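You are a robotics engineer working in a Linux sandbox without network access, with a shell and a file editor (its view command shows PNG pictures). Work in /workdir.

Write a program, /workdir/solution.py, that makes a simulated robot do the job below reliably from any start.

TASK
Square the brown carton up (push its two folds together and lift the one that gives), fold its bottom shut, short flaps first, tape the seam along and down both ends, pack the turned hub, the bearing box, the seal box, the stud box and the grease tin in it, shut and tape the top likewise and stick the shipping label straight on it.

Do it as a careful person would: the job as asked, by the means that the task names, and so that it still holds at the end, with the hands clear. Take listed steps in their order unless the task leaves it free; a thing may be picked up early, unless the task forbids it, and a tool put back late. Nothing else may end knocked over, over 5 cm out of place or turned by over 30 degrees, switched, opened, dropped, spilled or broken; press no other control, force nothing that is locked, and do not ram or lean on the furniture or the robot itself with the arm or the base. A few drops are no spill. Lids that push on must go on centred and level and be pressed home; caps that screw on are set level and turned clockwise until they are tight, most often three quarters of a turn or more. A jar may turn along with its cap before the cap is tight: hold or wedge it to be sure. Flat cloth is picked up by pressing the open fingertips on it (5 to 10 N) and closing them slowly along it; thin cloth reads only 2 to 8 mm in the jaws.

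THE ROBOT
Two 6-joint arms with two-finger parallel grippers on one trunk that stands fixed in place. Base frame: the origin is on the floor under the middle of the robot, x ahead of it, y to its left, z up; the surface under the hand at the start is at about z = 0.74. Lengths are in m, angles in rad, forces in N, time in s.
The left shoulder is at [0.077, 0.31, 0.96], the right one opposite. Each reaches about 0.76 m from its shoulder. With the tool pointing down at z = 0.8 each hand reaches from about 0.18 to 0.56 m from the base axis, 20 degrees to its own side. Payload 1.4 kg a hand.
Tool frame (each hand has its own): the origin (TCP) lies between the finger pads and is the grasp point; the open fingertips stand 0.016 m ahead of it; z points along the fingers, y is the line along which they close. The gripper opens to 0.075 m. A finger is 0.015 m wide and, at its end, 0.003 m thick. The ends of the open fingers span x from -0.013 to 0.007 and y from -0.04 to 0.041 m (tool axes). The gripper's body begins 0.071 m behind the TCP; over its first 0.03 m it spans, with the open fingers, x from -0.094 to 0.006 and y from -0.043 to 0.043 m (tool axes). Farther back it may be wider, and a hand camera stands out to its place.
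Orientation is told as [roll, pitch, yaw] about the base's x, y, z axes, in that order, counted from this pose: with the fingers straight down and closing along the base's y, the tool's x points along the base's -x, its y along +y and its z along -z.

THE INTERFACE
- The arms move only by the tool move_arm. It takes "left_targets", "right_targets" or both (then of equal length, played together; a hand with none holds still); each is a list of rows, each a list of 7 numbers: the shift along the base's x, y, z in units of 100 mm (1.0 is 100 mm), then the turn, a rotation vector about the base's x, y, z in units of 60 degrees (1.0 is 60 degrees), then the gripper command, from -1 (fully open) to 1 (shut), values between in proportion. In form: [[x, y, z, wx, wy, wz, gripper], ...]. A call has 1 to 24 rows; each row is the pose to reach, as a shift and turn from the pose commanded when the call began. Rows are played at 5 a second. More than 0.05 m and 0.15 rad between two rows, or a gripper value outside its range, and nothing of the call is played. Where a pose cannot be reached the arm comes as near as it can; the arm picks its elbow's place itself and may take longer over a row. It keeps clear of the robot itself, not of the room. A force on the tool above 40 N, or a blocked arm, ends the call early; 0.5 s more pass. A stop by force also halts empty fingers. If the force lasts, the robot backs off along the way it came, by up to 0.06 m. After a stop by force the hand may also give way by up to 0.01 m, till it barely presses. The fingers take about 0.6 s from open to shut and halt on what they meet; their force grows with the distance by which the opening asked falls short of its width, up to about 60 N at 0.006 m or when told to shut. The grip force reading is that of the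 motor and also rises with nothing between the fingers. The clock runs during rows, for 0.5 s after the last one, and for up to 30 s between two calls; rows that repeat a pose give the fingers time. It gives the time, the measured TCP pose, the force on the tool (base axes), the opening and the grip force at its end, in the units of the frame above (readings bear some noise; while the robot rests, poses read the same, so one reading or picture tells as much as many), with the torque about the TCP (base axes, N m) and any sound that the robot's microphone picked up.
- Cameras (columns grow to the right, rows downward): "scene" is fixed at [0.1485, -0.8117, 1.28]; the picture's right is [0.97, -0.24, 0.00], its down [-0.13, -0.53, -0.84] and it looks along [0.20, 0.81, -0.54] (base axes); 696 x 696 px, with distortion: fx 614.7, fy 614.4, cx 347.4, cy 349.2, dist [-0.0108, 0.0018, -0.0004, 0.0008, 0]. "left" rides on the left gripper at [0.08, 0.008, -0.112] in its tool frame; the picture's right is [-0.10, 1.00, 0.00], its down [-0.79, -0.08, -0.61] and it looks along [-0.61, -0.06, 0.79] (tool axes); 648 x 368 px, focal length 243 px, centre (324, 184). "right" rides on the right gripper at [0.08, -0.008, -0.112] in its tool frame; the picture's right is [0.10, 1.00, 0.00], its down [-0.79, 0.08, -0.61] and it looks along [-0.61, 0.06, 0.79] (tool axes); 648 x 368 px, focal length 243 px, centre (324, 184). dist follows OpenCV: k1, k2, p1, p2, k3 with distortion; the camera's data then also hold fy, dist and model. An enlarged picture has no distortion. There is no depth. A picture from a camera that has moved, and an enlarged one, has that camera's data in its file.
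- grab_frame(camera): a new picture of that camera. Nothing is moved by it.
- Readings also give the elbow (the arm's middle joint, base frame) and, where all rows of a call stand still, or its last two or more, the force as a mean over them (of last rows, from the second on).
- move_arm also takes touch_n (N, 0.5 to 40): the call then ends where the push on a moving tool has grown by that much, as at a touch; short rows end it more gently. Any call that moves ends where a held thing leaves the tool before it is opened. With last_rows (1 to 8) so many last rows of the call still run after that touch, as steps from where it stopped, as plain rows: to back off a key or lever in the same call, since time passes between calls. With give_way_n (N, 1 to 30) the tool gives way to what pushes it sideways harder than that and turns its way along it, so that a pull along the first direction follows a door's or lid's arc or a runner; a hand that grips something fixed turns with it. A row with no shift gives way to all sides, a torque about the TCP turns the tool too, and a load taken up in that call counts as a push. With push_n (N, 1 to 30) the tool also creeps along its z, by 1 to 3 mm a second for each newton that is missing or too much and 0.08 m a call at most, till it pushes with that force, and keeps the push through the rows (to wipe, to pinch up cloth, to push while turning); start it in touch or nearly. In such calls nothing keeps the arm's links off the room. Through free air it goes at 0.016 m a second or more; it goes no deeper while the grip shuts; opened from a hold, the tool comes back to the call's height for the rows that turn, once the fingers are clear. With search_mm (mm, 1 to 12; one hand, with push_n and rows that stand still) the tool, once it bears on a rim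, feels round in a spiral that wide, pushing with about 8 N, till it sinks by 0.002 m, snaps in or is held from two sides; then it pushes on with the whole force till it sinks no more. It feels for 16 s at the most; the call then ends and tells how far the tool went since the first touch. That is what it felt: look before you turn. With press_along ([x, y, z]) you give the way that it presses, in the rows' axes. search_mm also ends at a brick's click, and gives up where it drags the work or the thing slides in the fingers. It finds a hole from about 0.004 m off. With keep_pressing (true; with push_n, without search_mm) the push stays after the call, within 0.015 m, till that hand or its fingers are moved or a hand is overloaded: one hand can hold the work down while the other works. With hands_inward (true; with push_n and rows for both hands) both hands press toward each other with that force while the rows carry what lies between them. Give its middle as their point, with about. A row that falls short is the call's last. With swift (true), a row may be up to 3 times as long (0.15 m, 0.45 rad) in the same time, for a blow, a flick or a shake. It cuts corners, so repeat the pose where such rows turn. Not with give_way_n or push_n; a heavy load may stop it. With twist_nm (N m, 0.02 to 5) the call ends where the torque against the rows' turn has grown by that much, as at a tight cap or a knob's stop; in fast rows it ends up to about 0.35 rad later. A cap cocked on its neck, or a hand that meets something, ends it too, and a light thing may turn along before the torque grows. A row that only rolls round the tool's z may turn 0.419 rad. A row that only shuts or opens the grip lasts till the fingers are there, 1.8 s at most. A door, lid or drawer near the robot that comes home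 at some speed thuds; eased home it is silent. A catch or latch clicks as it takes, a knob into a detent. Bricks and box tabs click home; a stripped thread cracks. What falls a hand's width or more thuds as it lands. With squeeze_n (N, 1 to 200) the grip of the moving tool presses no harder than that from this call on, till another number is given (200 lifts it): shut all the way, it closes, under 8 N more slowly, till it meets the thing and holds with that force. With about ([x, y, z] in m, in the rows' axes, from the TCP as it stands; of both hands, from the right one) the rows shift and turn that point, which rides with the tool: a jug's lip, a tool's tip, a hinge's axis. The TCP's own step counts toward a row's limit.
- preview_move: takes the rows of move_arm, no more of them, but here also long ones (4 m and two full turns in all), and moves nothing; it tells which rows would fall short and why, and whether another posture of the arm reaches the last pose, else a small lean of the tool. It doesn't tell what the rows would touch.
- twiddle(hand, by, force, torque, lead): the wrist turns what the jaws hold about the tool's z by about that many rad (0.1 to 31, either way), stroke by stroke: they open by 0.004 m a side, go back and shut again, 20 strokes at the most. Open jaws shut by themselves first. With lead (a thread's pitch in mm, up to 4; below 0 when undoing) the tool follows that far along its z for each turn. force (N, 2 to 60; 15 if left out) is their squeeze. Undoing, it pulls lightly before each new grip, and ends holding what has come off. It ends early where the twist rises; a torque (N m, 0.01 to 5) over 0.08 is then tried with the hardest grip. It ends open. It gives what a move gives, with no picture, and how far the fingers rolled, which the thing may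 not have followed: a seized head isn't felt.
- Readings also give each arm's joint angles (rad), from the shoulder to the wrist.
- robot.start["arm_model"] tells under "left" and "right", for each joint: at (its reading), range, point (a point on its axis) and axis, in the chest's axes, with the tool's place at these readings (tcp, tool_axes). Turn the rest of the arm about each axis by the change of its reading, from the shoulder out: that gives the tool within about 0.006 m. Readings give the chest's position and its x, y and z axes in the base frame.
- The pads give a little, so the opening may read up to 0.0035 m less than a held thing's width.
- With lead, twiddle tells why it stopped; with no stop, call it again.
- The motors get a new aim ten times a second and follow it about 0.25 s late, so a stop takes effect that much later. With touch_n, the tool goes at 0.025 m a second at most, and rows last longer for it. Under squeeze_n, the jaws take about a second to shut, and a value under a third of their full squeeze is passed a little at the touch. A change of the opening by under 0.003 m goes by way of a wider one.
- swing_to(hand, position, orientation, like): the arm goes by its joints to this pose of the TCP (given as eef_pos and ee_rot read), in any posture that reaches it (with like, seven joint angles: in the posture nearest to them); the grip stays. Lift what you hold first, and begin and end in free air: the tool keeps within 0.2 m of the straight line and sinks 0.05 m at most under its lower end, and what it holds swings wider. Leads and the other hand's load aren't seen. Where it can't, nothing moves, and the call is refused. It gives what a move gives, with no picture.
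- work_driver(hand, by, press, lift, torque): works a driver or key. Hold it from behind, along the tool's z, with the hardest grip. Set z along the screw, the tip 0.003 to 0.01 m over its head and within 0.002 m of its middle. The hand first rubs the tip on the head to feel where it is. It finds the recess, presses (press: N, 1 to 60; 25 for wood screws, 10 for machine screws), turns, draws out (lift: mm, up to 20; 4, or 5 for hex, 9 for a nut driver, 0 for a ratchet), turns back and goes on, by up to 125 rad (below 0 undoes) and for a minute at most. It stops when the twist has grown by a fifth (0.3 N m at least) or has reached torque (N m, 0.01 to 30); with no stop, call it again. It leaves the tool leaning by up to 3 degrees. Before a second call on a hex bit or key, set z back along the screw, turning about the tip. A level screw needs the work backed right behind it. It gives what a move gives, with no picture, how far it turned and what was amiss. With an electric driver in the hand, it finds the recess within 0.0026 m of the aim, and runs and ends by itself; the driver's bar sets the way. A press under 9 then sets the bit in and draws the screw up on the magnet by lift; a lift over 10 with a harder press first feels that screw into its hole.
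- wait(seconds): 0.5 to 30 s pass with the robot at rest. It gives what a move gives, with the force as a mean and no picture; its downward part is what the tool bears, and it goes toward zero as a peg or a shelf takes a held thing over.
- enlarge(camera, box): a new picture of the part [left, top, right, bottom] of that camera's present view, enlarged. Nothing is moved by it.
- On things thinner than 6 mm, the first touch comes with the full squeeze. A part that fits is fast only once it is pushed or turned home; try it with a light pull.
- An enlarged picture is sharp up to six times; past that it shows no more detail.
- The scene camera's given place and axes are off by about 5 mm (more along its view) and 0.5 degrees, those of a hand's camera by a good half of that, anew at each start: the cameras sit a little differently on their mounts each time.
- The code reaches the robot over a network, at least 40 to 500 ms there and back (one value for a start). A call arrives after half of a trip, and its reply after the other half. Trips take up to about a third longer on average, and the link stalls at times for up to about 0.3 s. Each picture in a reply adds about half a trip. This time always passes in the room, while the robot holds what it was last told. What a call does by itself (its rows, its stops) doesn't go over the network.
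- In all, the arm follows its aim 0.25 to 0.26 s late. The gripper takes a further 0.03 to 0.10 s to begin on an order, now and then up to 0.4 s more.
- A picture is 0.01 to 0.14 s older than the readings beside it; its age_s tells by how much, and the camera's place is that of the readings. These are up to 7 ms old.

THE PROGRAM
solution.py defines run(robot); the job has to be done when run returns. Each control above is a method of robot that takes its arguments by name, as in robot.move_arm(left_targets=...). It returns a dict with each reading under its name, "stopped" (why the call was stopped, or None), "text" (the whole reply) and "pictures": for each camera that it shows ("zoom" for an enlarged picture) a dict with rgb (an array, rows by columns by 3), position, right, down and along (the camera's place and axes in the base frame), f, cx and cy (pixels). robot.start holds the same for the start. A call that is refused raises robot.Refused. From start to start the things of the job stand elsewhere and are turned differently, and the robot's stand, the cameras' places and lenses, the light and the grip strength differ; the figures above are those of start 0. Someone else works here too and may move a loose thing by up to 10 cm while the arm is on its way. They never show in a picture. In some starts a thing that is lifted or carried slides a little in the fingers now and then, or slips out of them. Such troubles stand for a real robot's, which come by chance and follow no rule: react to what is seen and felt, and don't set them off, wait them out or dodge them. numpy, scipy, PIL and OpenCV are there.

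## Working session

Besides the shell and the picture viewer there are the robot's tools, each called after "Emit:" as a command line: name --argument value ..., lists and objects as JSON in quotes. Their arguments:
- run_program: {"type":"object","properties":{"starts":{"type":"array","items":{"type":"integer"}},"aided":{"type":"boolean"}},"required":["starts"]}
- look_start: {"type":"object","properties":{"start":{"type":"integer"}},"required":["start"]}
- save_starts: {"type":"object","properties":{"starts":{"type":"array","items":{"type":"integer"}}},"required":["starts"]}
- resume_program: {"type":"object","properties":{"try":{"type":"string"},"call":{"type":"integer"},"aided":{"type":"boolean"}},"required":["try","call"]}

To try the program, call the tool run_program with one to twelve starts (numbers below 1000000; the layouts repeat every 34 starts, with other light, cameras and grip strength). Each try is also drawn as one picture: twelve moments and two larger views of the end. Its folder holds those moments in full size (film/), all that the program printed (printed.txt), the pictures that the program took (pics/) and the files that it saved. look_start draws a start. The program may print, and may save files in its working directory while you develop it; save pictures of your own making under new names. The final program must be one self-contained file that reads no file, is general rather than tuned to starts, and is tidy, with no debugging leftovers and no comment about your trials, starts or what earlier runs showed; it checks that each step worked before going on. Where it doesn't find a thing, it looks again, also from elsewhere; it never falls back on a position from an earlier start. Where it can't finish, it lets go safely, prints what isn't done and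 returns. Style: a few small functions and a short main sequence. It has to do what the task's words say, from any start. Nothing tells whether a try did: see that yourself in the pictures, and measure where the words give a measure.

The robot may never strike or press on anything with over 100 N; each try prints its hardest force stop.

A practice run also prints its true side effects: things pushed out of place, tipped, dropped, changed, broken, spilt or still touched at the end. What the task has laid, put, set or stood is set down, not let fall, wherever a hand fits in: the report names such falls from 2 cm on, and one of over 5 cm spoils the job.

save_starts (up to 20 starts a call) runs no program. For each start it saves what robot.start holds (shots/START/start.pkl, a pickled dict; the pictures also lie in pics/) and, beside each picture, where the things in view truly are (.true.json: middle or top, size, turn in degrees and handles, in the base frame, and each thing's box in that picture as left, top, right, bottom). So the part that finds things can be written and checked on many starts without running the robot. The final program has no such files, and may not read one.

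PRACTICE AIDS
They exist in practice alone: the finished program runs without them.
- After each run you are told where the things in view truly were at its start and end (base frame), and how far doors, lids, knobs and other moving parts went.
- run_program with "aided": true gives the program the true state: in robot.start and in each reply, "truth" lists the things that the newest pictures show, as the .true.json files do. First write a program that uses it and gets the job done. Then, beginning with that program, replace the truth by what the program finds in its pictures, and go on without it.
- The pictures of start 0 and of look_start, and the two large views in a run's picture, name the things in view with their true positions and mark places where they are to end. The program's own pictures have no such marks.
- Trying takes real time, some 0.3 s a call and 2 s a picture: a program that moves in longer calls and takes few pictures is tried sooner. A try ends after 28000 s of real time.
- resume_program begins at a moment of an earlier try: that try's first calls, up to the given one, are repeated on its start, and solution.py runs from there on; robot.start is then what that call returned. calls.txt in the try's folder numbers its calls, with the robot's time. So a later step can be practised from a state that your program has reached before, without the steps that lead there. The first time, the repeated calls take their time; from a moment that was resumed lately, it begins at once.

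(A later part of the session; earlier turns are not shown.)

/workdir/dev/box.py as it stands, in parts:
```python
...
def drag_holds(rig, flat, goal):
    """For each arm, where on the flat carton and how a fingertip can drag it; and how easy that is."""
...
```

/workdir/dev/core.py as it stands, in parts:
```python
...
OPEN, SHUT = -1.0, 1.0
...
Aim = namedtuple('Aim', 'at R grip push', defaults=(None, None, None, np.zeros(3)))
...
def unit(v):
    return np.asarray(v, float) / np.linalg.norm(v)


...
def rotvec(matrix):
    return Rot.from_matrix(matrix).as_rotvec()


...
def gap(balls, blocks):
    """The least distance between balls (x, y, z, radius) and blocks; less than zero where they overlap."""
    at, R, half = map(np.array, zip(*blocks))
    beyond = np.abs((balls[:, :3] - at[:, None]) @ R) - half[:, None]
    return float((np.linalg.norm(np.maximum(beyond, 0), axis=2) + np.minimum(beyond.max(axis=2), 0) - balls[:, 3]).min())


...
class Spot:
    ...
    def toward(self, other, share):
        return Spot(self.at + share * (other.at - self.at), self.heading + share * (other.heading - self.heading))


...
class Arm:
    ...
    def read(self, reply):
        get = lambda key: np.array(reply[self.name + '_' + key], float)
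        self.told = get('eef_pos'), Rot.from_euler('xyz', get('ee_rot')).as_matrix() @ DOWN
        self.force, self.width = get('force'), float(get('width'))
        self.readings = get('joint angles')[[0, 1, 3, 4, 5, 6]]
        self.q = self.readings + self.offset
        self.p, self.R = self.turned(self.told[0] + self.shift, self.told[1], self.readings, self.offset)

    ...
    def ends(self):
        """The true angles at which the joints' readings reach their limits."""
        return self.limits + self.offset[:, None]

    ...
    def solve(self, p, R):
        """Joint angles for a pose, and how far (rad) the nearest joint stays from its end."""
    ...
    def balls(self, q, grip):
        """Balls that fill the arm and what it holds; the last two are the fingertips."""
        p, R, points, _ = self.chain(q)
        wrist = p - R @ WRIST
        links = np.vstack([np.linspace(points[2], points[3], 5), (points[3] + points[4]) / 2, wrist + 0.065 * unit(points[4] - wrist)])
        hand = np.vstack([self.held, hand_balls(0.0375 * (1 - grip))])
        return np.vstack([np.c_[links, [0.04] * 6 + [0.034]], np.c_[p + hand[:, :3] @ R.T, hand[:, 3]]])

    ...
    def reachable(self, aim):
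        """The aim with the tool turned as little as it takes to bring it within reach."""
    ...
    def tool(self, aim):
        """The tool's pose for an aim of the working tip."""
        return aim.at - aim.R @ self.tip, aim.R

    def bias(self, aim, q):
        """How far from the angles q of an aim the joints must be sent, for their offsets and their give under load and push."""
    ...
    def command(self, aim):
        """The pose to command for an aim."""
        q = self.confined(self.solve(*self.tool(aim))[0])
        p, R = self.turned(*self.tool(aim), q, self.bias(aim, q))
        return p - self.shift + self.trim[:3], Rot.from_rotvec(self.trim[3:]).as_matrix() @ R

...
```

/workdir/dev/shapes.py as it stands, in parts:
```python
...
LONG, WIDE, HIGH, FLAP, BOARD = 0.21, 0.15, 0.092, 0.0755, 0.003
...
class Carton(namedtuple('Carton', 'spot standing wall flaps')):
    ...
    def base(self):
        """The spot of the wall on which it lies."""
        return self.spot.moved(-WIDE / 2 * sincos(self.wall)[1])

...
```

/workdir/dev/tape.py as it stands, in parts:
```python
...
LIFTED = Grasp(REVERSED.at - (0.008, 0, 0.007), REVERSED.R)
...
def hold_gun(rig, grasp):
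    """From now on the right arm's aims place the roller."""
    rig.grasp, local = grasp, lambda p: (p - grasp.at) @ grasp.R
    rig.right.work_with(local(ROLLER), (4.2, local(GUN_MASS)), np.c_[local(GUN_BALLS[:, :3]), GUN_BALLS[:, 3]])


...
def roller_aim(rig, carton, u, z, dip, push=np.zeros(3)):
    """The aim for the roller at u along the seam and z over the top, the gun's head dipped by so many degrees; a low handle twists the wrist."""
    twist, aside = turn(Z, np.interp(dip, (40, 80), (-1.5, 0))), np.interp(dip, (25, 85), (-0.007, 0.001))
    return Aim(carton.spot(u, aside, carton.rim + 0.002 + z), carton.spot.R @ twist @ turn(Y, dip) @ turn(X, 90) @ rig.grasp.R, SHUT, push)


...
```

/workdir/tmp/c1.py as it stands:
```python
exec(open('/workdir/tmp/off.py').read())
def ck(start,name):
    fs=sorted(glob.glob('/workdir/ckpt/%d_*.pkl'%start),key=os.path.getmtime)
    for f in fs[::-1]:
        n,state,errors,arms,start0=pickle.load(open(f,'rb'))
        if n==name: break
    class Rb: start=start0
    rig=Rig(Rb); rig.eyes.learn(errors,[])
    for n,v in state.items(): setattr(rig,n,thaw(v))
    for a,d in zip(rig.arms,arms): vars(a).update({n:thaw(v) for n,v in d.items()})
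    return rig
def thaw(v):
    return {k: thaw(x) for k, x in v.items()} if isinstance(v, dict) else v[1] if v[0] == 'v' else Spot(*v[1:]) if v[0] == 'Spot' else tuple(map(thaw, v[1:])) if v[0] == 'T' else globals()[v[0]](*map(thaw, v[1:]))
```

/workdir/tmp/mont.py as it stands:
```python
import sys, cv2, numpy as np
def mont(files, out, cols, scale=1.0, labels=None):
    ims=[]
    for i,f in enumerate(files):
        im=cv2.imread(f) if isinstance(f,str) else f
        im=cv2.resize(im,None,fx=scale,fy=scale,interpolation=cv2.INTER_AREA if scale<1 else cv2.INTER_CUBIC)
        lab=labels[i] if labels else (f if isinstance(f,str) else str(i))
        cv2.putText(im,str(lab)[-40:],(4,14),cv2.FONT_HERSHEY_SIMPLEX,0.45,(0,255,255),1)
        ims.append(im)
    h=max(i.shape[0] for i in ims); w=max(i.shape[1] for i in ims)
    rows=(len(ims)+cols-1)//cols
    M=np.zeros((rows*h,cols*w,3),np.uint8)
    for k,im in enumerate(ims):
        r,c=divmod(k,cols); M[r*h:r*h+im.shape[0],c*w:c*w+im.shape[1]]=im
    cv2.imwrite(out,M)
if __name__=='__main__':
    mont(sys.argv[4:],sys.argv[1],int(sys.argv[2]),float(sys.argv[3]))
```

View /workdir/tmp/a.png

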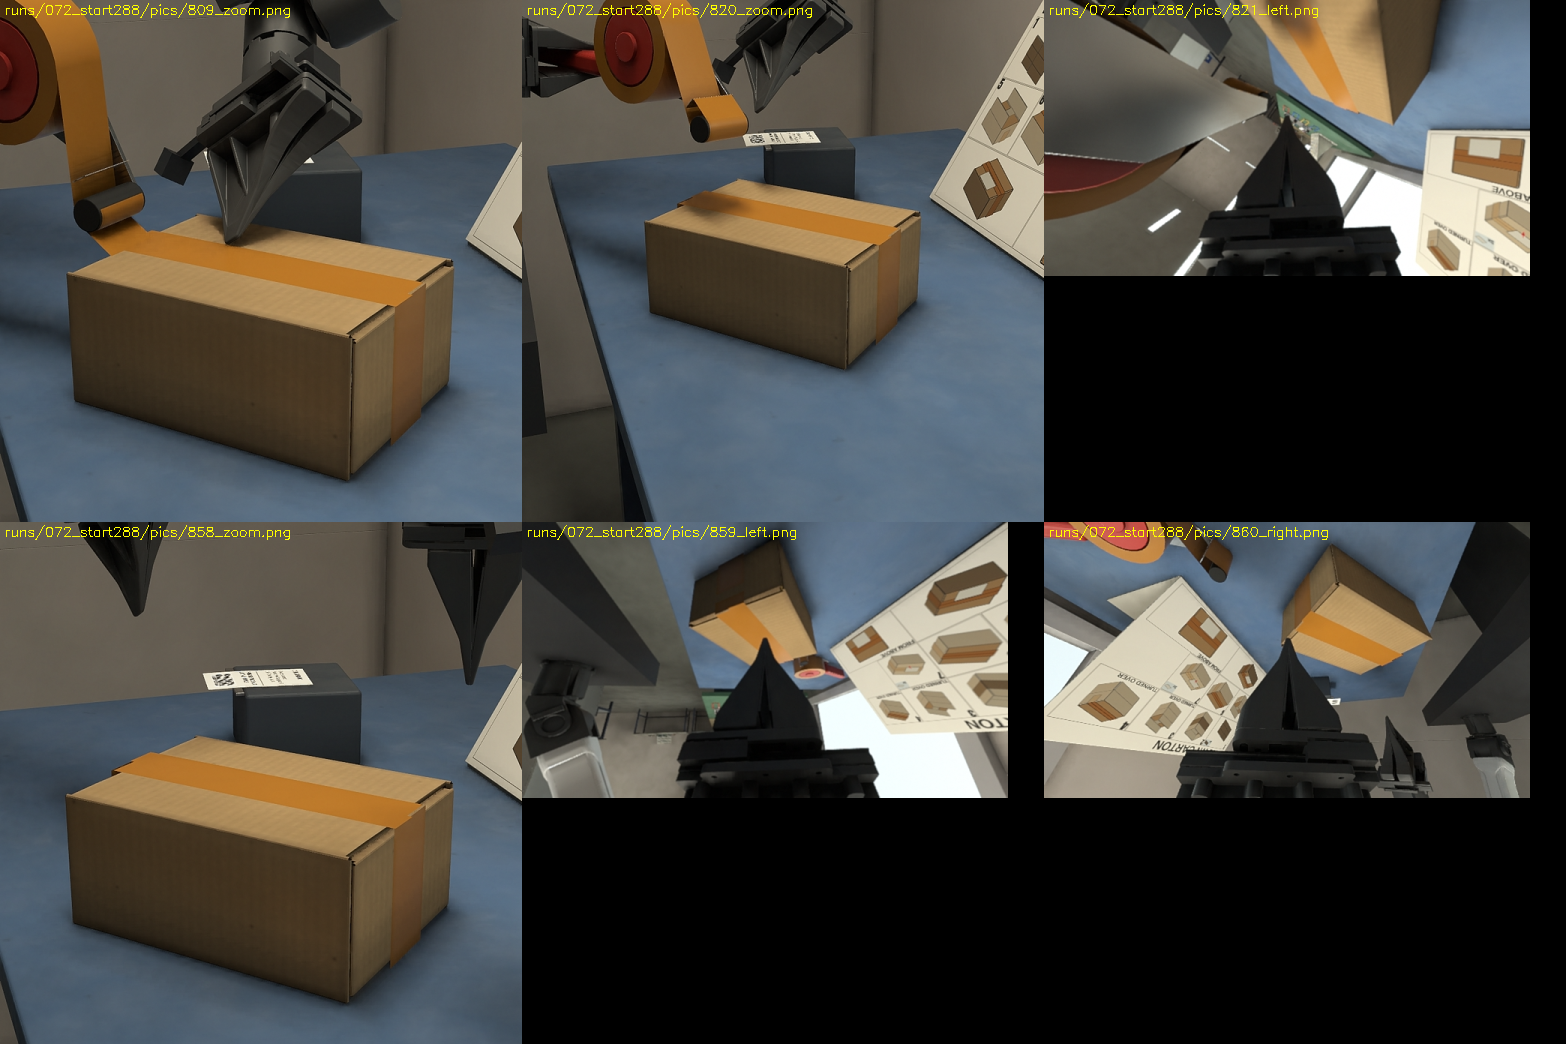

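```bash
cd /workdir; grep -h 'out of reach' runs/072_*/trace.txt | sed -E 's/.*(left|right) hand out of reach, approached as far as the arm can//' | sed -E 's/row [0-9]+//g' | sort | uniq -c; grep -c . runs/072_start293/calls.txt; grep -h 'would meet' runs/072_start293/calls.txt runs/072_start288/calls.txt| head -2 | cut -c1-400; echo; for t in runs/06[0-9]*/trace.txt runs/07*/trace.txt; do grep -E '^[LR].*held thing left' $t | grep -E '^L.*left hand|^R.*right hand' | cut -c1-32 | sed "s|^|${t:5:12} |"; done; grep -h 'note tape \[' runs/06[0-9]*/trace.txt runs/07*/trace.txt | tr -d '[]' | tr ' ' '\n' | grep -E '^-?[0-9]+$' | sort -n | uniq -c | awk '{printf "%s:%s ",$2,$1}'; echo; grep -E '^(plan|table|# shipping)' runs/072_start29[34]/trace.txt runs/072_start288/trace.txt | head -12 | cut -c1-140
```

```text
     10 
      2 : (: the arm would meet the robot's body; short by 0.003 m and 0.0 rad)
      6 : (: the arm would meet the robot's body; short by 0.004 m and 0.0 rad)
      4 : (: the arm would meet the robot's body; short by 0.005 m and 0.0 rad)
      2 : (: the arm would meet the robot's body; short by 0.006 m and 0.0 rad)
      2 : (: the arm would meet the robot's body; short by 0.007 m and 0.0 ra
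      2 : (: the arm would meet the robot's body; short by 0.007 m and 0.0 rad)
      1 : (: the arm would meet the robot's body; short by 0.008 m and 0.0 rad)
      1 note FAIL home Stuck('the tape gun is out of reach') [('move_gun', 1809), ('until', 1293), ('<lambda>', 1809), ('tow_gun', 1784)]
279

060_start68/ R t49 at 509,-697,875 e 37,22,37
060_start93/ R t228 at 425,-305,874 e -12,-13
062_start102 R t1412 at 497,-717,835 e -89,-1
064_start183 R t495 at 556,-450,994 e 87,272,
064_start183 R t663 at 318,-21,1007 e -68,160
064_start188 R t567 at 553,-332,1031 e 9,-31,
064_start190 L t176 at 504,-56,840 e 99,-326,
065_start211 R t680 at 384,-484,980 e 0,-10,1
065_start212 L t129 at 409,-13,829 e 29,-173,
067_start210 L t81 at 390,-39,816 e 10,-259,-
067_start210 L t222 at 592,-170,828 e 2,-2,4 
067_start230 R t759 at 541,-602,927 e 110,-16
067_start237 R t868 at 340,62,816 e -105,227,
068_start238 L t94 at 430,9,827 e 50,-171,-1 
068_start238 R t448 at 402,-375,987 e -110,-4
068_start254 R t404 at 419,-462,973 e 63,-17,
068_start255 L t99 at 424,85,815 e 4,-115,-3 
068_start265 L t908 at 321,300,825 e -1,0,-3 
068_start265 L t1160 at 426,153,814 e 0,-1,-4
068_start265 L t1241 at 362,39,820 e 2,-1,2 d
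072_start272 R t675 at 425,108,821 e 14,224,-
072_start274 L t1094 at 439,276,815 e -1,216,
072_start284 R t874 at 340,20,813 e -1,-1,-5 
072_start288 R t739 at 303,41,943 e -77,123,-
072_start288 R t1208 at 452,-351,946 e 4,-7,4
0:165 1:11 2:3 3:4 4:3 5:2 6:2 7:2 8:2 9:14 10:21 11:13 12:21 13:23 14:25 15:39 16:52 17:74 18:77 19:45 20:105 21:224 22:452 23:286 24:29 25:2 
runs/072_start293/trace.txt:# shipping 0.456,0.014,-88 err -15,6,-0
runs/072_start293/trace.txt:table [ 0.218 -0.91 ] [0.646 0.4  ]
runs/072_start293/trace.txt:plan 0.41,-0.27,-120 e0.07 | 0.37,-0.27,-75 e0.06 | 0.38,-0.20,-50 e0.06 |
runs/072_start294/trace.txt:# shipping 0.620,-0.091,-89 err 8,1,-1
runs/072_start294/trace.txt:table [ 0.318 -0.95 ] [0.766 0.3  ]
runs/072_start294/trace.txt:plan 0.49,-0.31,-120 e-0.09 | 0.45,-0.19,-75 e0.05 | 0.46,-0.18,-42 e0.06 |
runs/072_start288/trace.txt:# shipping 0.519,0.156,-102 err 2,4,-0
runs/072_start288/trace.txt:table [ 0.218 -0.92 ] [0.678 0.4  ]
runs/072_start288/trace.txt:plan 0.43,-0.17,-90 e0.07 | 0.41,-0.17,-85 e0.06 | 0.40,-0.20,-50 e0.06 |
runs/072_start288/trace.txt:# shipping 0.519,0.158,-100 err 2,6,2
runs/072_start288/trace.txt:# shipping 0.425,-0.181,-142 err 5,-5,-0
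```

```bash
cd /workdir; t=runs/072_start294/trace.txt; n=$(grep -n '^## 287' $t | cut -d: -f1); sed -n "$((n-12)),$((n+26))p" $t | cut -c1-110; ls runs/072_start294/pics/*.png | sed 's/.*\///' | sort -n | grep -E '^(2[7-9]|30)' | tr '\n' ' '
```

```text
R t349 at 444,-365,822 e -2,0,-3 d 0,1,0 F 0,1,0 w0.0 c9/2 
L t350 at 551,-137,809 e 1,1,1 d 0,0,0 F -2,1,2 w0.3 c11/2 
R t350 at 447,-366,825 e 1,-1,0 d 0,0,0 F -1,0,-1 w0.0 c8/1 
L t352 at 545,-153,808 e 4,3,0 d 0,0,1 F 1,5,0 w0.3 c39/6 
R t352 at 456,-350,827 e 2,-3,2 d 0,-1,0 F -3,-3,0 w0.0 c13/4 
L t356 at 436,-92,819 e 15,-3,11 d -2,-2,2 F 2,4,0 w0.3 c18/3 
R t356 at 465,-311,822 e -10,-19,-3 d -2,3,-2 F -3,-11,3 w0.0 c32/6 
shot 283 down lbf=6 ltf=22 lw=110
L t359 at 410,-55,800 e -2,-1,-8 d 0,1,0 F 0,-1,-1 w0.3 c6/1 
R t359 at 484,-330,826 e -1,-5,1 d -2,0,0 F -1,0,1 w0.0 c5/3 
carton q 0.18
carton sought q 0.46
## 287 0.481,-0.227,-97 w102 [ 3 -2 -3  0] err 0,2,-1 btf=-2 lw=105
carry [(0, 65, 75), (78.99947590139087, 50, -45)] 0.15
R t363 at 466,-365,819 e 2,1,2 d 0,0,0 F -2,2,0 w0.0 c7/1 
L t367 at 498,-87,814 e 0,1,1 d 0,0,0 F -1,1,1 w59.9 c11/1 
carton q 0.63
## 292 0.477,-0.244,-99 w93 [ 1 -5 -3  1] err 1,4,-1 ltf=9 lw=91
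L t369 at 495,-120,814 e -1,1,4 d 0,0,0 F -2,1,1 w59.9 c14/2 
R t369 at 458,-365,819 e 0,2,-4 d 0,1,0 F 1,-1,-1 w0.0 c9/1 
L t370 at 497,-120,811 e 2,1,1 d 0,0,0 F 1,1,2 w59.9 c14/2 
R t370 at 459,-366,823 e 0,1,0 d 0,0,0 F 2,-2,-1 w0.0 c9/2 
L t370 at 496,-121,809 e 0,0,0 d 0,0,0 F -1,0,1 w59.9 c13/2 
L t373 at 495,-138,811 e 2,3,1 d 0,0,0 F 0,7,2 w59.9 c31/5 
R t373 at 463,-354,823 e 1,-7,0 d -1,-1,0 F 0,-6,1 w0.0 c19/5 
L t378 at 426,-94,890 e 3,1,-8 d 1,0,1 F 0,4,-1 w59.9 c22/4 
R t378 at 481,-305,901 e 1,-6,1 d 0,0,0 F 2,-5,-1 w0.0 c23/5 
L t380 at 422,-94,878 e 8,-4,16 d -1,-2,1 F -3,5,4 w59.8 c15/2 
R t380 at 487,-301,868 e 6,-11,6 d -2,-2,0 F 1,-5,1 w0.0 c29/8 
shot 300 down ftf=3 ltf=9 lw=97
L t382 at 404,-58,854 e -1,-2,-8 d 1,1,0 F 1,-1,0 w59.9 c4/1 
R t382 at 491,-326,864 e 0,-3,3 d -1,-1,0 F -3,3,1 w0.0 c4/2 
carton q 0.07
carton sought q 0.16
L t388 at 301,219,1048 e 1,-1,-2 d 0,0,0 F 1,-2,1 w75.0 c3/2 
R t392 at 283,-520,1039 e 3,0,-1 d 0,0,0 F 2,-1,2 w74.9 c6/2 
R t396 at 379,-421,1012 e -1,-1,2 d 0,0,0 F -2,0,-1 w74.9 c4/2 
L t398 at 417,162,1010 e -3,2,0 d 0,0,0 F -3,2,-1 w75.0 c6/2 
R t402 at 319,-300,990 e -1,0,0 d 0,0,0 F 1,-1,1 w74.9 c4/2 
270_right.png 271_scene.png 274_zoom.png 275_left.png 276_right.png 283_zoom.png 285_zoom.png 286_left.png 287_right.png 290_zoom.png 291_left.png 292_right.png 300_zoom.png 302_zoom.png 303_left.png 304_right.png 307_left.png 308_right.png 
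```

```bash
cd /workdir; python3 tmp/mont.py tmp/a.png 3 0.7 runs/072_start294/pics/{224,274,283,290,300,302}_*.png; t=runs/072_start294/trace.txt; n=$(grep -n '^## 239' $t | cut -d: -f1); sed -n "$((n-4)),$((n+12))p" $t | cut -c1-110;
```

```text
L t287 at 363,98,1040 e 3,-2,0 d 0,0,0 F 2,-1,2 w0.2 c5/2 
L t291 at 609,-211,813 e 2,2,5 d 0,0,0 F 3,-2,0 w0.2 c14/2 
R t294 at 442,-441,826 e 0,-2,2 d 0,0,0 F 2,-2,-1 w0.0 c5/1 
carton q 0.74
## 239 0.525,-0.324,-126 w90 [ 0 -2 -4 -1] err -1,3,0 lw=90
L t295 at 599,-223,813 e 0,0,4 d 0,0,0 F 2,-1,-1 w0.2 c13/2 
R t295 at 450,-425,821 e -2,0,-4 d 0,0,0 F 2,-3,0 w0.0 c8/1 
L t296 at 599,-222,810 e 1,1,1 d 0,0,0 F -4,4,2 w0.2 c13/2 
R t296 at 452,-426,825 e 0,-1,1 d 0,0,0 F -1,0,0 w0.0 c6/1 
L t299 at 596,-231,809 e 9,8,1 d 0,0,1 F 2,6,0 w0.2 c56/8 
R t299 at 467,-416,822 e 3,-7,-2 d -1,-1,0 F -2,-5,-1 w0.0 c18/4 
L t303 at 424,-102,823 e 3,-13,14 d -3,-2,-1 F 1,0,-1 w0.2 c8/2 
R t303 at 461,-286,821 e -14,5,-3 d 1,5,0 F -1,-4,0 w0.0 c14/4 
shot 245 down lbf=4 lw=135
L t306 at 410,-54,801 e -1,1,-7 d 1,1,0 F 0,0,0 w0.2 c7/1 
R t306 at 485,-325,828 e 1,0,3 d 0,0,0 F -1,1,1 w0.0 c6/1 
carton q 0.10
```

View /workdir/tmp/a.png

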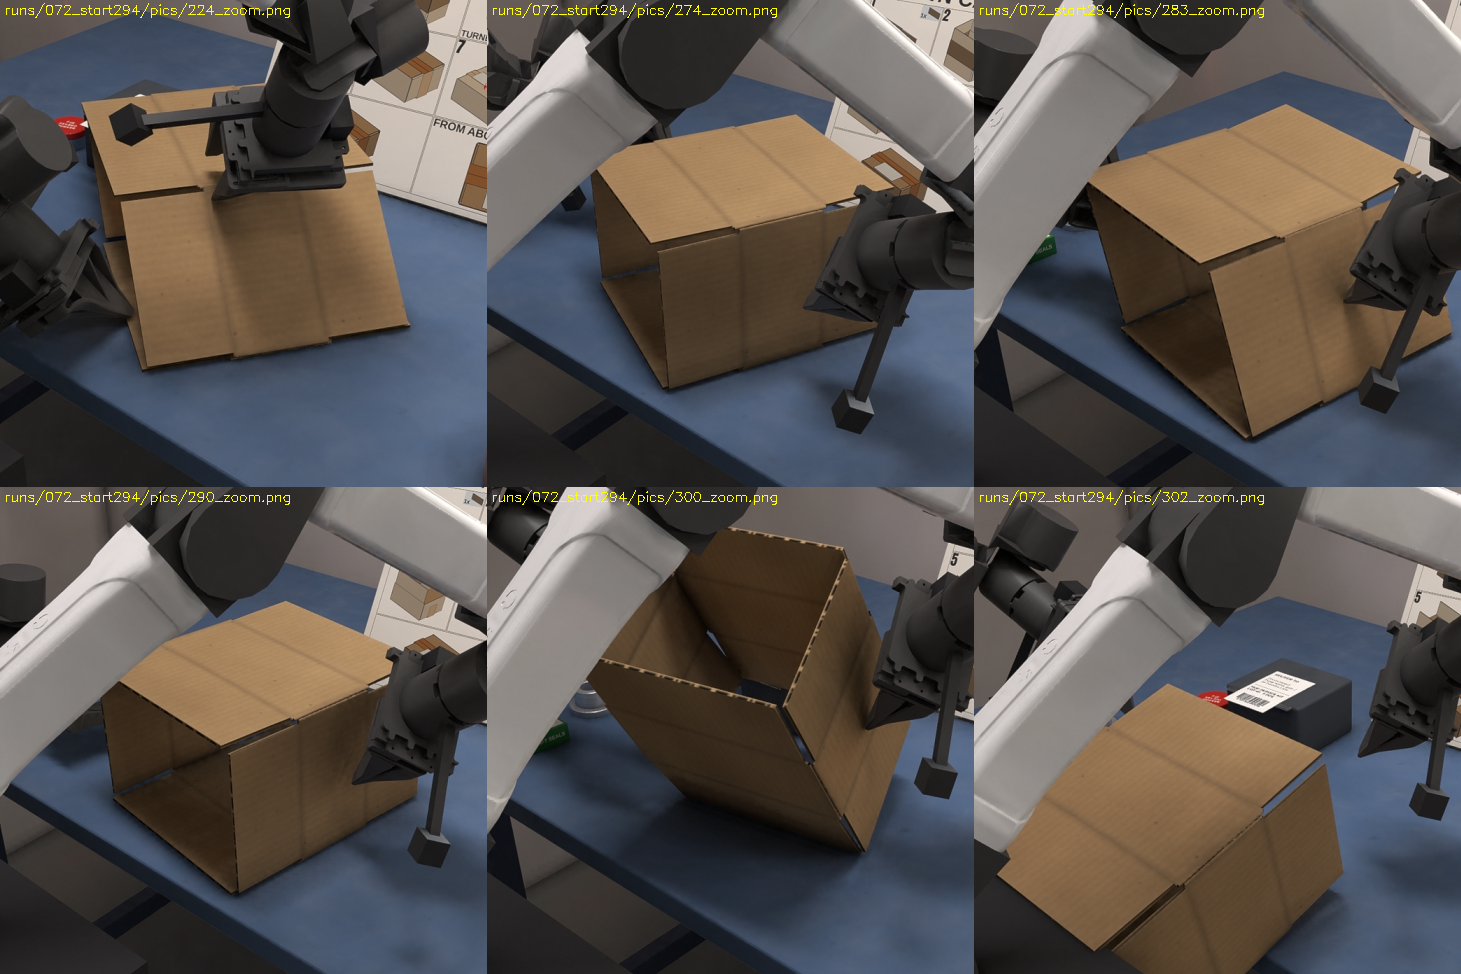

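```bash
cd /workdir; sed -n '159,163p' runs/072_start293/calls.txt | cut -c1-300; for t in runs/06[5-9]*/trace.txt runs/07*/trace.txt; do grep -B2 -E '^shot [0-9]+ down' $t | grep -E '^[LR]' | awk '{split($4,p,","); split($6,a,","); printf "%s ", a[3]; if(NR%2==0) print ""}'; done | sort -n | uniq -c | awk '{printf "%sx(%s,%s) ",$1,$2,$3}'
```

```text
159 317.2 s move_arm
160 317.7 s enlarge
161 318.4 s grab_frame
162 319.0 s grab_frame
163 320.7 s move_arm
1x(-10,2) 1x(-8,5) 1x(-6,-7) 1x(-5,1) 1x(-4,-2) 1x(-4,-7) 1x(-3,1) 1x(-3,10) 1x(-3,8) 1x(-2,-2) 1x(-2,-3) 1x(-2,-6) 2x(-2,0) 1x(-2,3) 1x(-1,-2) 1x(-1,0) 4x(-1,1) 2x(-1,2) 4x(-1,3) 1x(-1,4) 2x(-1,5) 1x(-1,6) 1x(-1,8) 1x(0,-1) 2x(0,-2) 2x(0,0) 1x(0,1) 2x(0,12) 5x(0,2) 4x(0,3) 2x(0,5) 1x(0,6) 1x(0,9) 1x(1,-3) 6x(1,1) 2x(1,11) 1x(1,12) 1x(1,13) 1x(1,14) 1x(1,15) 2x(1,2) 1x(1,23) 2x(1,3) 4x(1,5) 1x(1,6) 2x(1,7) 1x(1,8) 1x(2,-1) 4x(2,1) 2x(2,10) 1x(2,11) 2x(2,12) 3x(2,13) 1x(2,14) 1x(2,2) 5x(2,3) 3x(2,4) 2x(2,5) 3x(2,6) 2x(2,7) 3x(2,8) 1x(3,0) 2x(3,1) 1x(3,10) 1x(3,11) 2x(3,13) 1x(3,15) 2x(3,2) 3x(3,3) 5x(3,4) 1x(3,5) 1x(3,7) 2x(3,8) 2x(3,9) 1x(4,10) 2x(4,11) 2x(4,13) 1x(4,14) 1x(4,15) 1x(4,2) 2x(4,3) 1x(4,6) 1x(4,7) 3x(4,8) 2x(4,9) 1x(5,10) 1x(5,11) 1x(5,12) 1x(5,14) 2x(5,2) 1x(5,20) 1x(5,5) 1x(6,12) 1x(6,24) 1x(6,5) 1x(7,11) 2x(7,12) 1x(7,13) 1x(7,3) 1x(7,4) 1x(7,5) 1x(8,12) 1x(8,14) 1x(9,11) 1x(9,9) 1x(10,1) 1x(10,11) 1x(10,2) 1x(11,-3) 1x(11,13) 1x(12,14) 1x(14,-3) 1x(14,4) 1x(15,-5) 1x(15,14) 1x(16,6) 1x(18,4) 1x(19,6) 1x(20,5) 1x(20,8) 1x(20,9) 1x(22,12) 1x(23,10) 1x(23,13) 1x(26,12) 
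```

```bash
cd /workdir; t=runs/072_start288/trace.txt; n=$(grep -n 'R t1162' $t | head -1| cut -d: -f1); sed -n "$((n-8)),$((n))p" $t | cut -c1-100; cat > tmp/h1.py <<'EOF'
exec(open('tmp/c1.py').read())
def bench(rig,arm,aim):
    q,_=arm.solve(*arm.tool(aim)); b=arm.balls(q+arm.bias(aim,q),aim.grip)-np.r_[arm.shift,0]
    g=[gap(x[None],[rig.blocks['bench']]) for x in b]; k=int(np.argmin(g)); return '%.3f k%d %s'%(g[k],k-(len(arm.held) if k>=7+len(arm.held) else 0),b[k].round(3))
rig=ck(293,'square'); R=rig.right; goal=rig.opening
holds,e=drag_holds(rig,rig.carton.base,goal); uv,faced=holds[R]; print(uv,e)
for s in (0,.5,.7,.8,.9,1):
    spot=rig.carton.base.toward(goal,s); pull=2.5*unit(goal(*uv)-rig.carton.base(*uv))
    a=Aim(spot(*uv,.013),faced,SHUT,pull-6*Z); print(s,a.at,bench(rig,R,a))
for st,step in ((288,'tape2'),(288,'tape'),(272,'tape2'),(299,'tape2')):
    rig=ck(st,step); R=rig.right; hold_gun(rig,LIFTED); c=rig.carton; a=c.spot.a; end=(LONG+BOARD)/2+.012; print(st,step,c.spot.at,c.spot.heading)
    for pose,p in (((-end-.01,-.004,25),0),((-end-.006,-.014,25),0),((-end,-.014,25),3),((-end,-.028,25),7),((-end,-.038,25),7),((-end,-.048,33),7)):
        aim=roller_aim(rig,c,*pose,p*a); print('  ',pose[1:],aim.at,bench(rig,R,aim))
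EOF
OMP_NUM_THREADS=1 python3 tmp/h1.py
```

```text
gun [-125.   -8.  -14.] [-0.  1. -2.] 
R t1158 at 320,-121,829 e 1,-4,7 d -2,-1,-1 F -2,3,-2 w21.9 c14/7  heard:rip
gun [-114.   -9.   -7.] [-4.  0. -2.] rip
L t1159 at 390,-160,836 e -1,7,1 d 1,1,1 F 0,-2,13 w0.1 c85/12 
R t1160 at 321,-180,848 e 2,-63,29 d -12,-4,-6 F -1,2,-5 w21.9 c14/3  heard:snap
gun [-68. -44.  13.] [-2.  0. -5.] snap
R t1161 at 339,-178,840 e 20,-61,32 d -17,-6,-7 F 0,-1,0 w21.9 c11/1 
gun [-58. -29.   4.] [ 1. -1.  0.] 
R t1162 at 346,-177,838 e 27,-60,41 d -19,-7,-9 F -2,-4,8 w21.9 c20/3  right hand out of reach, appr
(0.13, 0) 0.2
0 [ 0.44  -0.325  0.753] 0.084 k9 [ 0.268 -0.303  0.813  0.019]
0.5 [ 0.391 -0.363  0.753] 0.037 k9 [ 0.221 -0.339  0.816  0.019]
0.7 [ 0.372 -0.373  0.753] 0.019 k9 [ 0.203 -0.348  0.817  0.019]
0.8 [ 0.363 -0.377  0.753] 0.010 k9 [ 0.194 -0.352  0.817  0.019]
0.9 [ 0.354 -0.38   0.753] 0.001 k9 [ 0.185 -0.354  0.818  0.019]
1 [ 0.345 -0.383  0.753] -0.007 k9 [ 0.177 -0.357  0.818  0.019]
288 tape2 [ 0.397 -0.206  0.74 ] -51.548658045422904
   (-0.004, 25) [ 0.312 -0.11   0.832] 0.056 k9 [ 0.13  -0.079  0.945  0.019]
   (-0.014, 25) [ 0.314 -0.113  0.822] 0.046 k9 [ 0.133 -0.082  0.935  0.019]
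   (-0.014, 25) [ 0.318 -0.117  0.822] 0.047 k16 [ 0.13  -0.     0.937  0.02 ]
   (-0.028, 25) [ 0.318 -0.117  0.807] 0.027 k16 [ 0.136 -0.017  0.917  0.02 ]
   (-0.038, 25) [ 0.318 -0.117  0.797] 0.017 k16 [ 0.136 -0.017  0.907  0.02 ]
   (-0.048, 33) [ 0.319 -0.117  0.787] 0.034 k16 [ 0.148 -0.032  0.924  0.02 ]
288 tape [ 0.396 -0.198  0.74 ] -46.11476325818121
   (-0.004, 25) [ 0.302 -0.11   0.905] 0.119 k13 [ 0.241 -0.051  0.998  0.03 ]
   (-0.014, 25) [ 0.305 -0.113  0.895] 0.112 k13 [ 0.244 -0.054  0.988  0.03 ]
   (-0.014, 25) [ 0.309 -0.117  0.895] 0.121 k13 [ 0.252 -0.077  0.993  0.03 ]
   (-0.028, 25) [ 0.309 -0.117  0.881] 0.103 k16 [ 0.117 -0.031  0.993  0.02 ]
   (-0.038, 25) [ 0.309 -0.117  0.871] 0.093 k16 [ 0.117 -0.031  0.983  0.02 ]
   (-0.048, 33) [ 0.309 -0.117  0.861] 0.111 k16 [ 0.13  -0.045  1.001  0.02 ]
272 tape2 [ 0.4   -0.203  0.74 ] -50.65851823903188
   (-0.004, 25) [ 0.313 -0.108  0.832] 0.046 k9 [ 0.121 -0.08   0.935  0.019]
   (-0.014, 25) [ 0.316 -0.111  0.822] 0.036 k9 [ 0.124 -0.083  0.925  0.019]
   (-0.014, 25) [ 0.32  -0.116  0.822] 0.040 k9 [ 0.129 -0.101  0.929  0.019]
   (-0.028, 25) [ 0.32  -0.116  0.807] 0.025 k16 [ 0.128 -0.019  0.915  0.02 ]
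   (-0.038, 25) [ 0.32  -0.116  0.797] 0.015 k16 [ 0.128 -0.019  0.905  0.02 ]
   (-0.048, 33) [ 0.32  -0.115  0.787] 0.031 k9 [ 0.14  -0.132  0.92   0.019]
299 tape2 [ 0.401 -0.205  0.74 ] -52.005198257729695
   (-0.004, 25) [ 0.316 -0.109  0.832] 0.049 k9 [ 0.132 -0.076  0.938  0.019]
   (-0.014, 25) [ 0.319 -0.112  0.822] 0.038 k9 [ 0.134 -0.079  0.927  0.019]
   (-0.014, 25) [ 0.322 -0.116  0.822] 0.043 k16 [0.134 0.001 0.933 0.02 ]
   (-0.028, 25) [ 0.322 -0.116  0.807] 0.023 k16 [ 0.14  -0.015  0.913  0.02 ]
   (-0.038, 25) [ 0.322 -0.116  0.797] 0.013 k16 [ 0.14  -0.016  0.903  0.02 ]
   (-0.048, 33) [ 0.323 -0.116  0.787] 0.030 k16 [ 0.152 -0.031  0.92   0.02 ]
```

```bash
cd /workdir; cat > tmp/h1.py <<'EOF'
exec(open('tmp/c1.py').read())
for st,step in ((288,'tape2'),(272,'tape2'),(299,'tape2'),(303,'tape2')):
    rig=ck(st,step); R=rig.right; hold_gun(rig,LIFTED); c=rig.carton; a=c.spot.a; end=(LONG+BOARD)/2+.012; print(st,step,c.spot.at,c.spot.heading,R.ends[3:].ravel())
    for pose,p in (((-end-.01,-.004,25),0),((-end,-.014,25),3),((-end,-.016,25),7),((-end,-.038,25),7),((-end,-.048,33),7)):
        aim=roller_aim(rig,c,*pose,p*a); q,room=R.solve(*R.tool(aim)); re=R.reachable(aim); q2,room2=R.solve(*R.tool(re)); cmd=R.command(re)
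        print('  ',pose[1:],q.round(2),'%.2f'%room,'->',q2.round(2),'%.2f'%room2,np.degrees(rotvec(re.R@aim.R.T)).round(), ((cmd[0]+cmd[1]@R.tip-aim.at)*1000).round())
EOF
OMP_NUM_THREADS=1 python3 tmp/h1.py
```

```text
288 tape2 [ 0.397 -0.206  0.74 ] -51.548658045422904 [-1.507  1.565  0.035  3.106 -2.01   2.109]
   (-0.004, 25) [ 1.63  0.27  2.49 -0.88  2.78 -0.85] 0.33 -> [ 1.63  0.27  2.49 -0.88  2.78 -0.85] 0.33 [0. 0. 0.] [-3. -4. 24.]
   (-0.014, 25) [ 1.61  0.29  2.54 -0.96  2.76 -0.87] 0.34 -> [ 1.61  0.29  2.54 -0.96  2.76 -0.87] 0.34 [0. 0. 0.] [ -3. -34.  38.]
   (-0.016, 25) [ 1.61  0.3   2.54 -0.97  2.76 -0.87] 0.34 -> [ 1.61  0.3   2.54 -0.97  2.76 -0.87] 0.34 [0. 0. 0.] [ -6. -70.  61.]
   (-0.038, 25) [ 1.61  0.4   2.55 -1.08  2.76 -0.87] 0.34 -> [ 1.61  0.4   2.55 -1.08  2.76 -0.87] 0.34 [0. 0. 0.] [ -6. -71.  61.]
   (-0.048, 33) [ 1.56  0.24  2.61 -0.95  2.69 -0.71] 0.42 -> [ 1.56  0.24  2.61 -0.95  2.69 -0.71] 0.42 [0. 0. 0.] [  0. -82.  61.]
272 tape2 [ 0.4   -0.203  0.74 ] -50.65851823903188 [-1.485  1.587  0.043  3.115 -2.074  2.045]
   (-0.004, 25) [ 1.66  0.26  2.53 -0.89  2.8  -0.84] 0.32 -> [ 1.66  0.26  2.53 -0.89  2.8  -0.84] 0.32 [0. 0. 0.] [-16.   4.   6.]
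   (-0.014, 25) [ 1.65  0.29  2.58 -0.98  2.78 -0.85] 0.34 -> [ 1.65  0.29  2.58 -0.98  2.78 -0.85] 0.34 [0. 0. 0.] [-14. -27.  18.]
   (-0.016, 25) [ 1.65  0.29  2.58 -0.99  2.78 -0.85] 0.34 -> [ 1.65  0.29  2.58 -0.99  2.78 -0.85] 0.34 [0. 0. 0.] [-15. -66.  40.]
   (-0.038, 25) [ 1.65  0.4   2.59 -1.11  2.78 -0.85] 0.34 -> [ 1.65  0.4   2.59 -1.11  2.78 -0.85] 0.34 [0. 0. 0.] [-15. -67.  40.]
   (-0.048, 33) [ 1.59  0.23  2.65 -0.97  2.7  -0.7 ] 0.41 -> [ 1.59  0.23  2.65 -0.97  2.7  -0.7 ] 0.41 [0. 0. 0.] [ -9. -75.  41.]
299 tape2 [ 0.401 -0.205  0.74 ] -52.005198257729695 [-1.491  1.581  0.034  3.105 -2.04   2.079]
   (-0.004, 25) [ 1.63  0.29  2.49 -0.89  2.78 -0.85] 0.32 -> [ 1.63  0.29  2.49 -0.89  2.78 -0.85] 0.32 [0. 0. 0.] [-10.  -4.  13.]
   (-0.014, 25) [ 1.61  0.31  2.53 -0.97  2.76 -0.87] 0.34 -> [ 1.61  0.31  2.53 -0.97  2.76 -0.87] 0.34 [0. 0. 0.] [-10. -34.  27.]
   (-0.016, 25) [ 1.61  0.32  2.53 -0.98  2.76 -0.87] 0.34 -> [ 1.61  0.32  2.53 -0.98  2.76 -0.87] 0.34 [0. 0. 0.] [-13. -72.  49.]
   (-0.038, 25) [ 1.61  0.42  2.54 -1.09  2.76 -0.87] 0.34 -> [ 1.61  0.42  2.54 -1.09  2.76 -0.87] 0.34 [0. 0. 0.] [-13. -73.  49.]
   (-0.048, 33) [ 1.56  0.26  2.61 -0.96  2.69 -0.71] 0.41 -> [ 1.56  0.26  2.61 -0.96  2.69 -0.71] 0.41 [0. 0. 0.] [ -7. -83.  50.]
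303 tape2 [ 0.456 -0.203  0.74 ] -42.982215668581084 [-1.503  1.569  0.03   3.101 -2.069  2.05 ]
   (-0.004, 25) [ 1.54  0.18  2.73 -1.14  2.54 -0.99] 0.33 -> [ 1.54  0.18  2.73 -1.14  2.54 -0.99] 0.33 [0. 0. 0.] [-11.   9.   9.]
   (-0.014, 25) [ 1.51  0.22  2.77 -1.23  2.51 -1.  ] 0.28 -> [ 1.51  0.22  2.77 -1.23  2.51 -1.  ] 0.28 [0. 0. 0.] [ -9. -20.  18.]
   (-0.016, 25) [ 1.51  0.23  2.77 -1.24  2.51 -1.  ] 0.26 -> [ 1.51  0.23  2.77 -1.24  2.51 -1.  ] 0.26 [0. 0. 0.] [-10. -57.  32.]
   (-0.038, 25) [ 1.51  0.37  2.77 -1.39  2.51 -1.  ] 0.12 -> [ 1.51  0.37  2.77 -1.39  2.51 -1.  ] 0.12 [0. 0. 0.] [-10. -58.  32.]
   (-0.048, 33) [ 1.43  0.18  2.82 -1.21  2.41 -0.85] 0.24 -> [ 1.43  0.18  2.82 -1.21  2.41 -0.85] 0.24 [0. 0. 0.] [ -3. -63.  34.]
```

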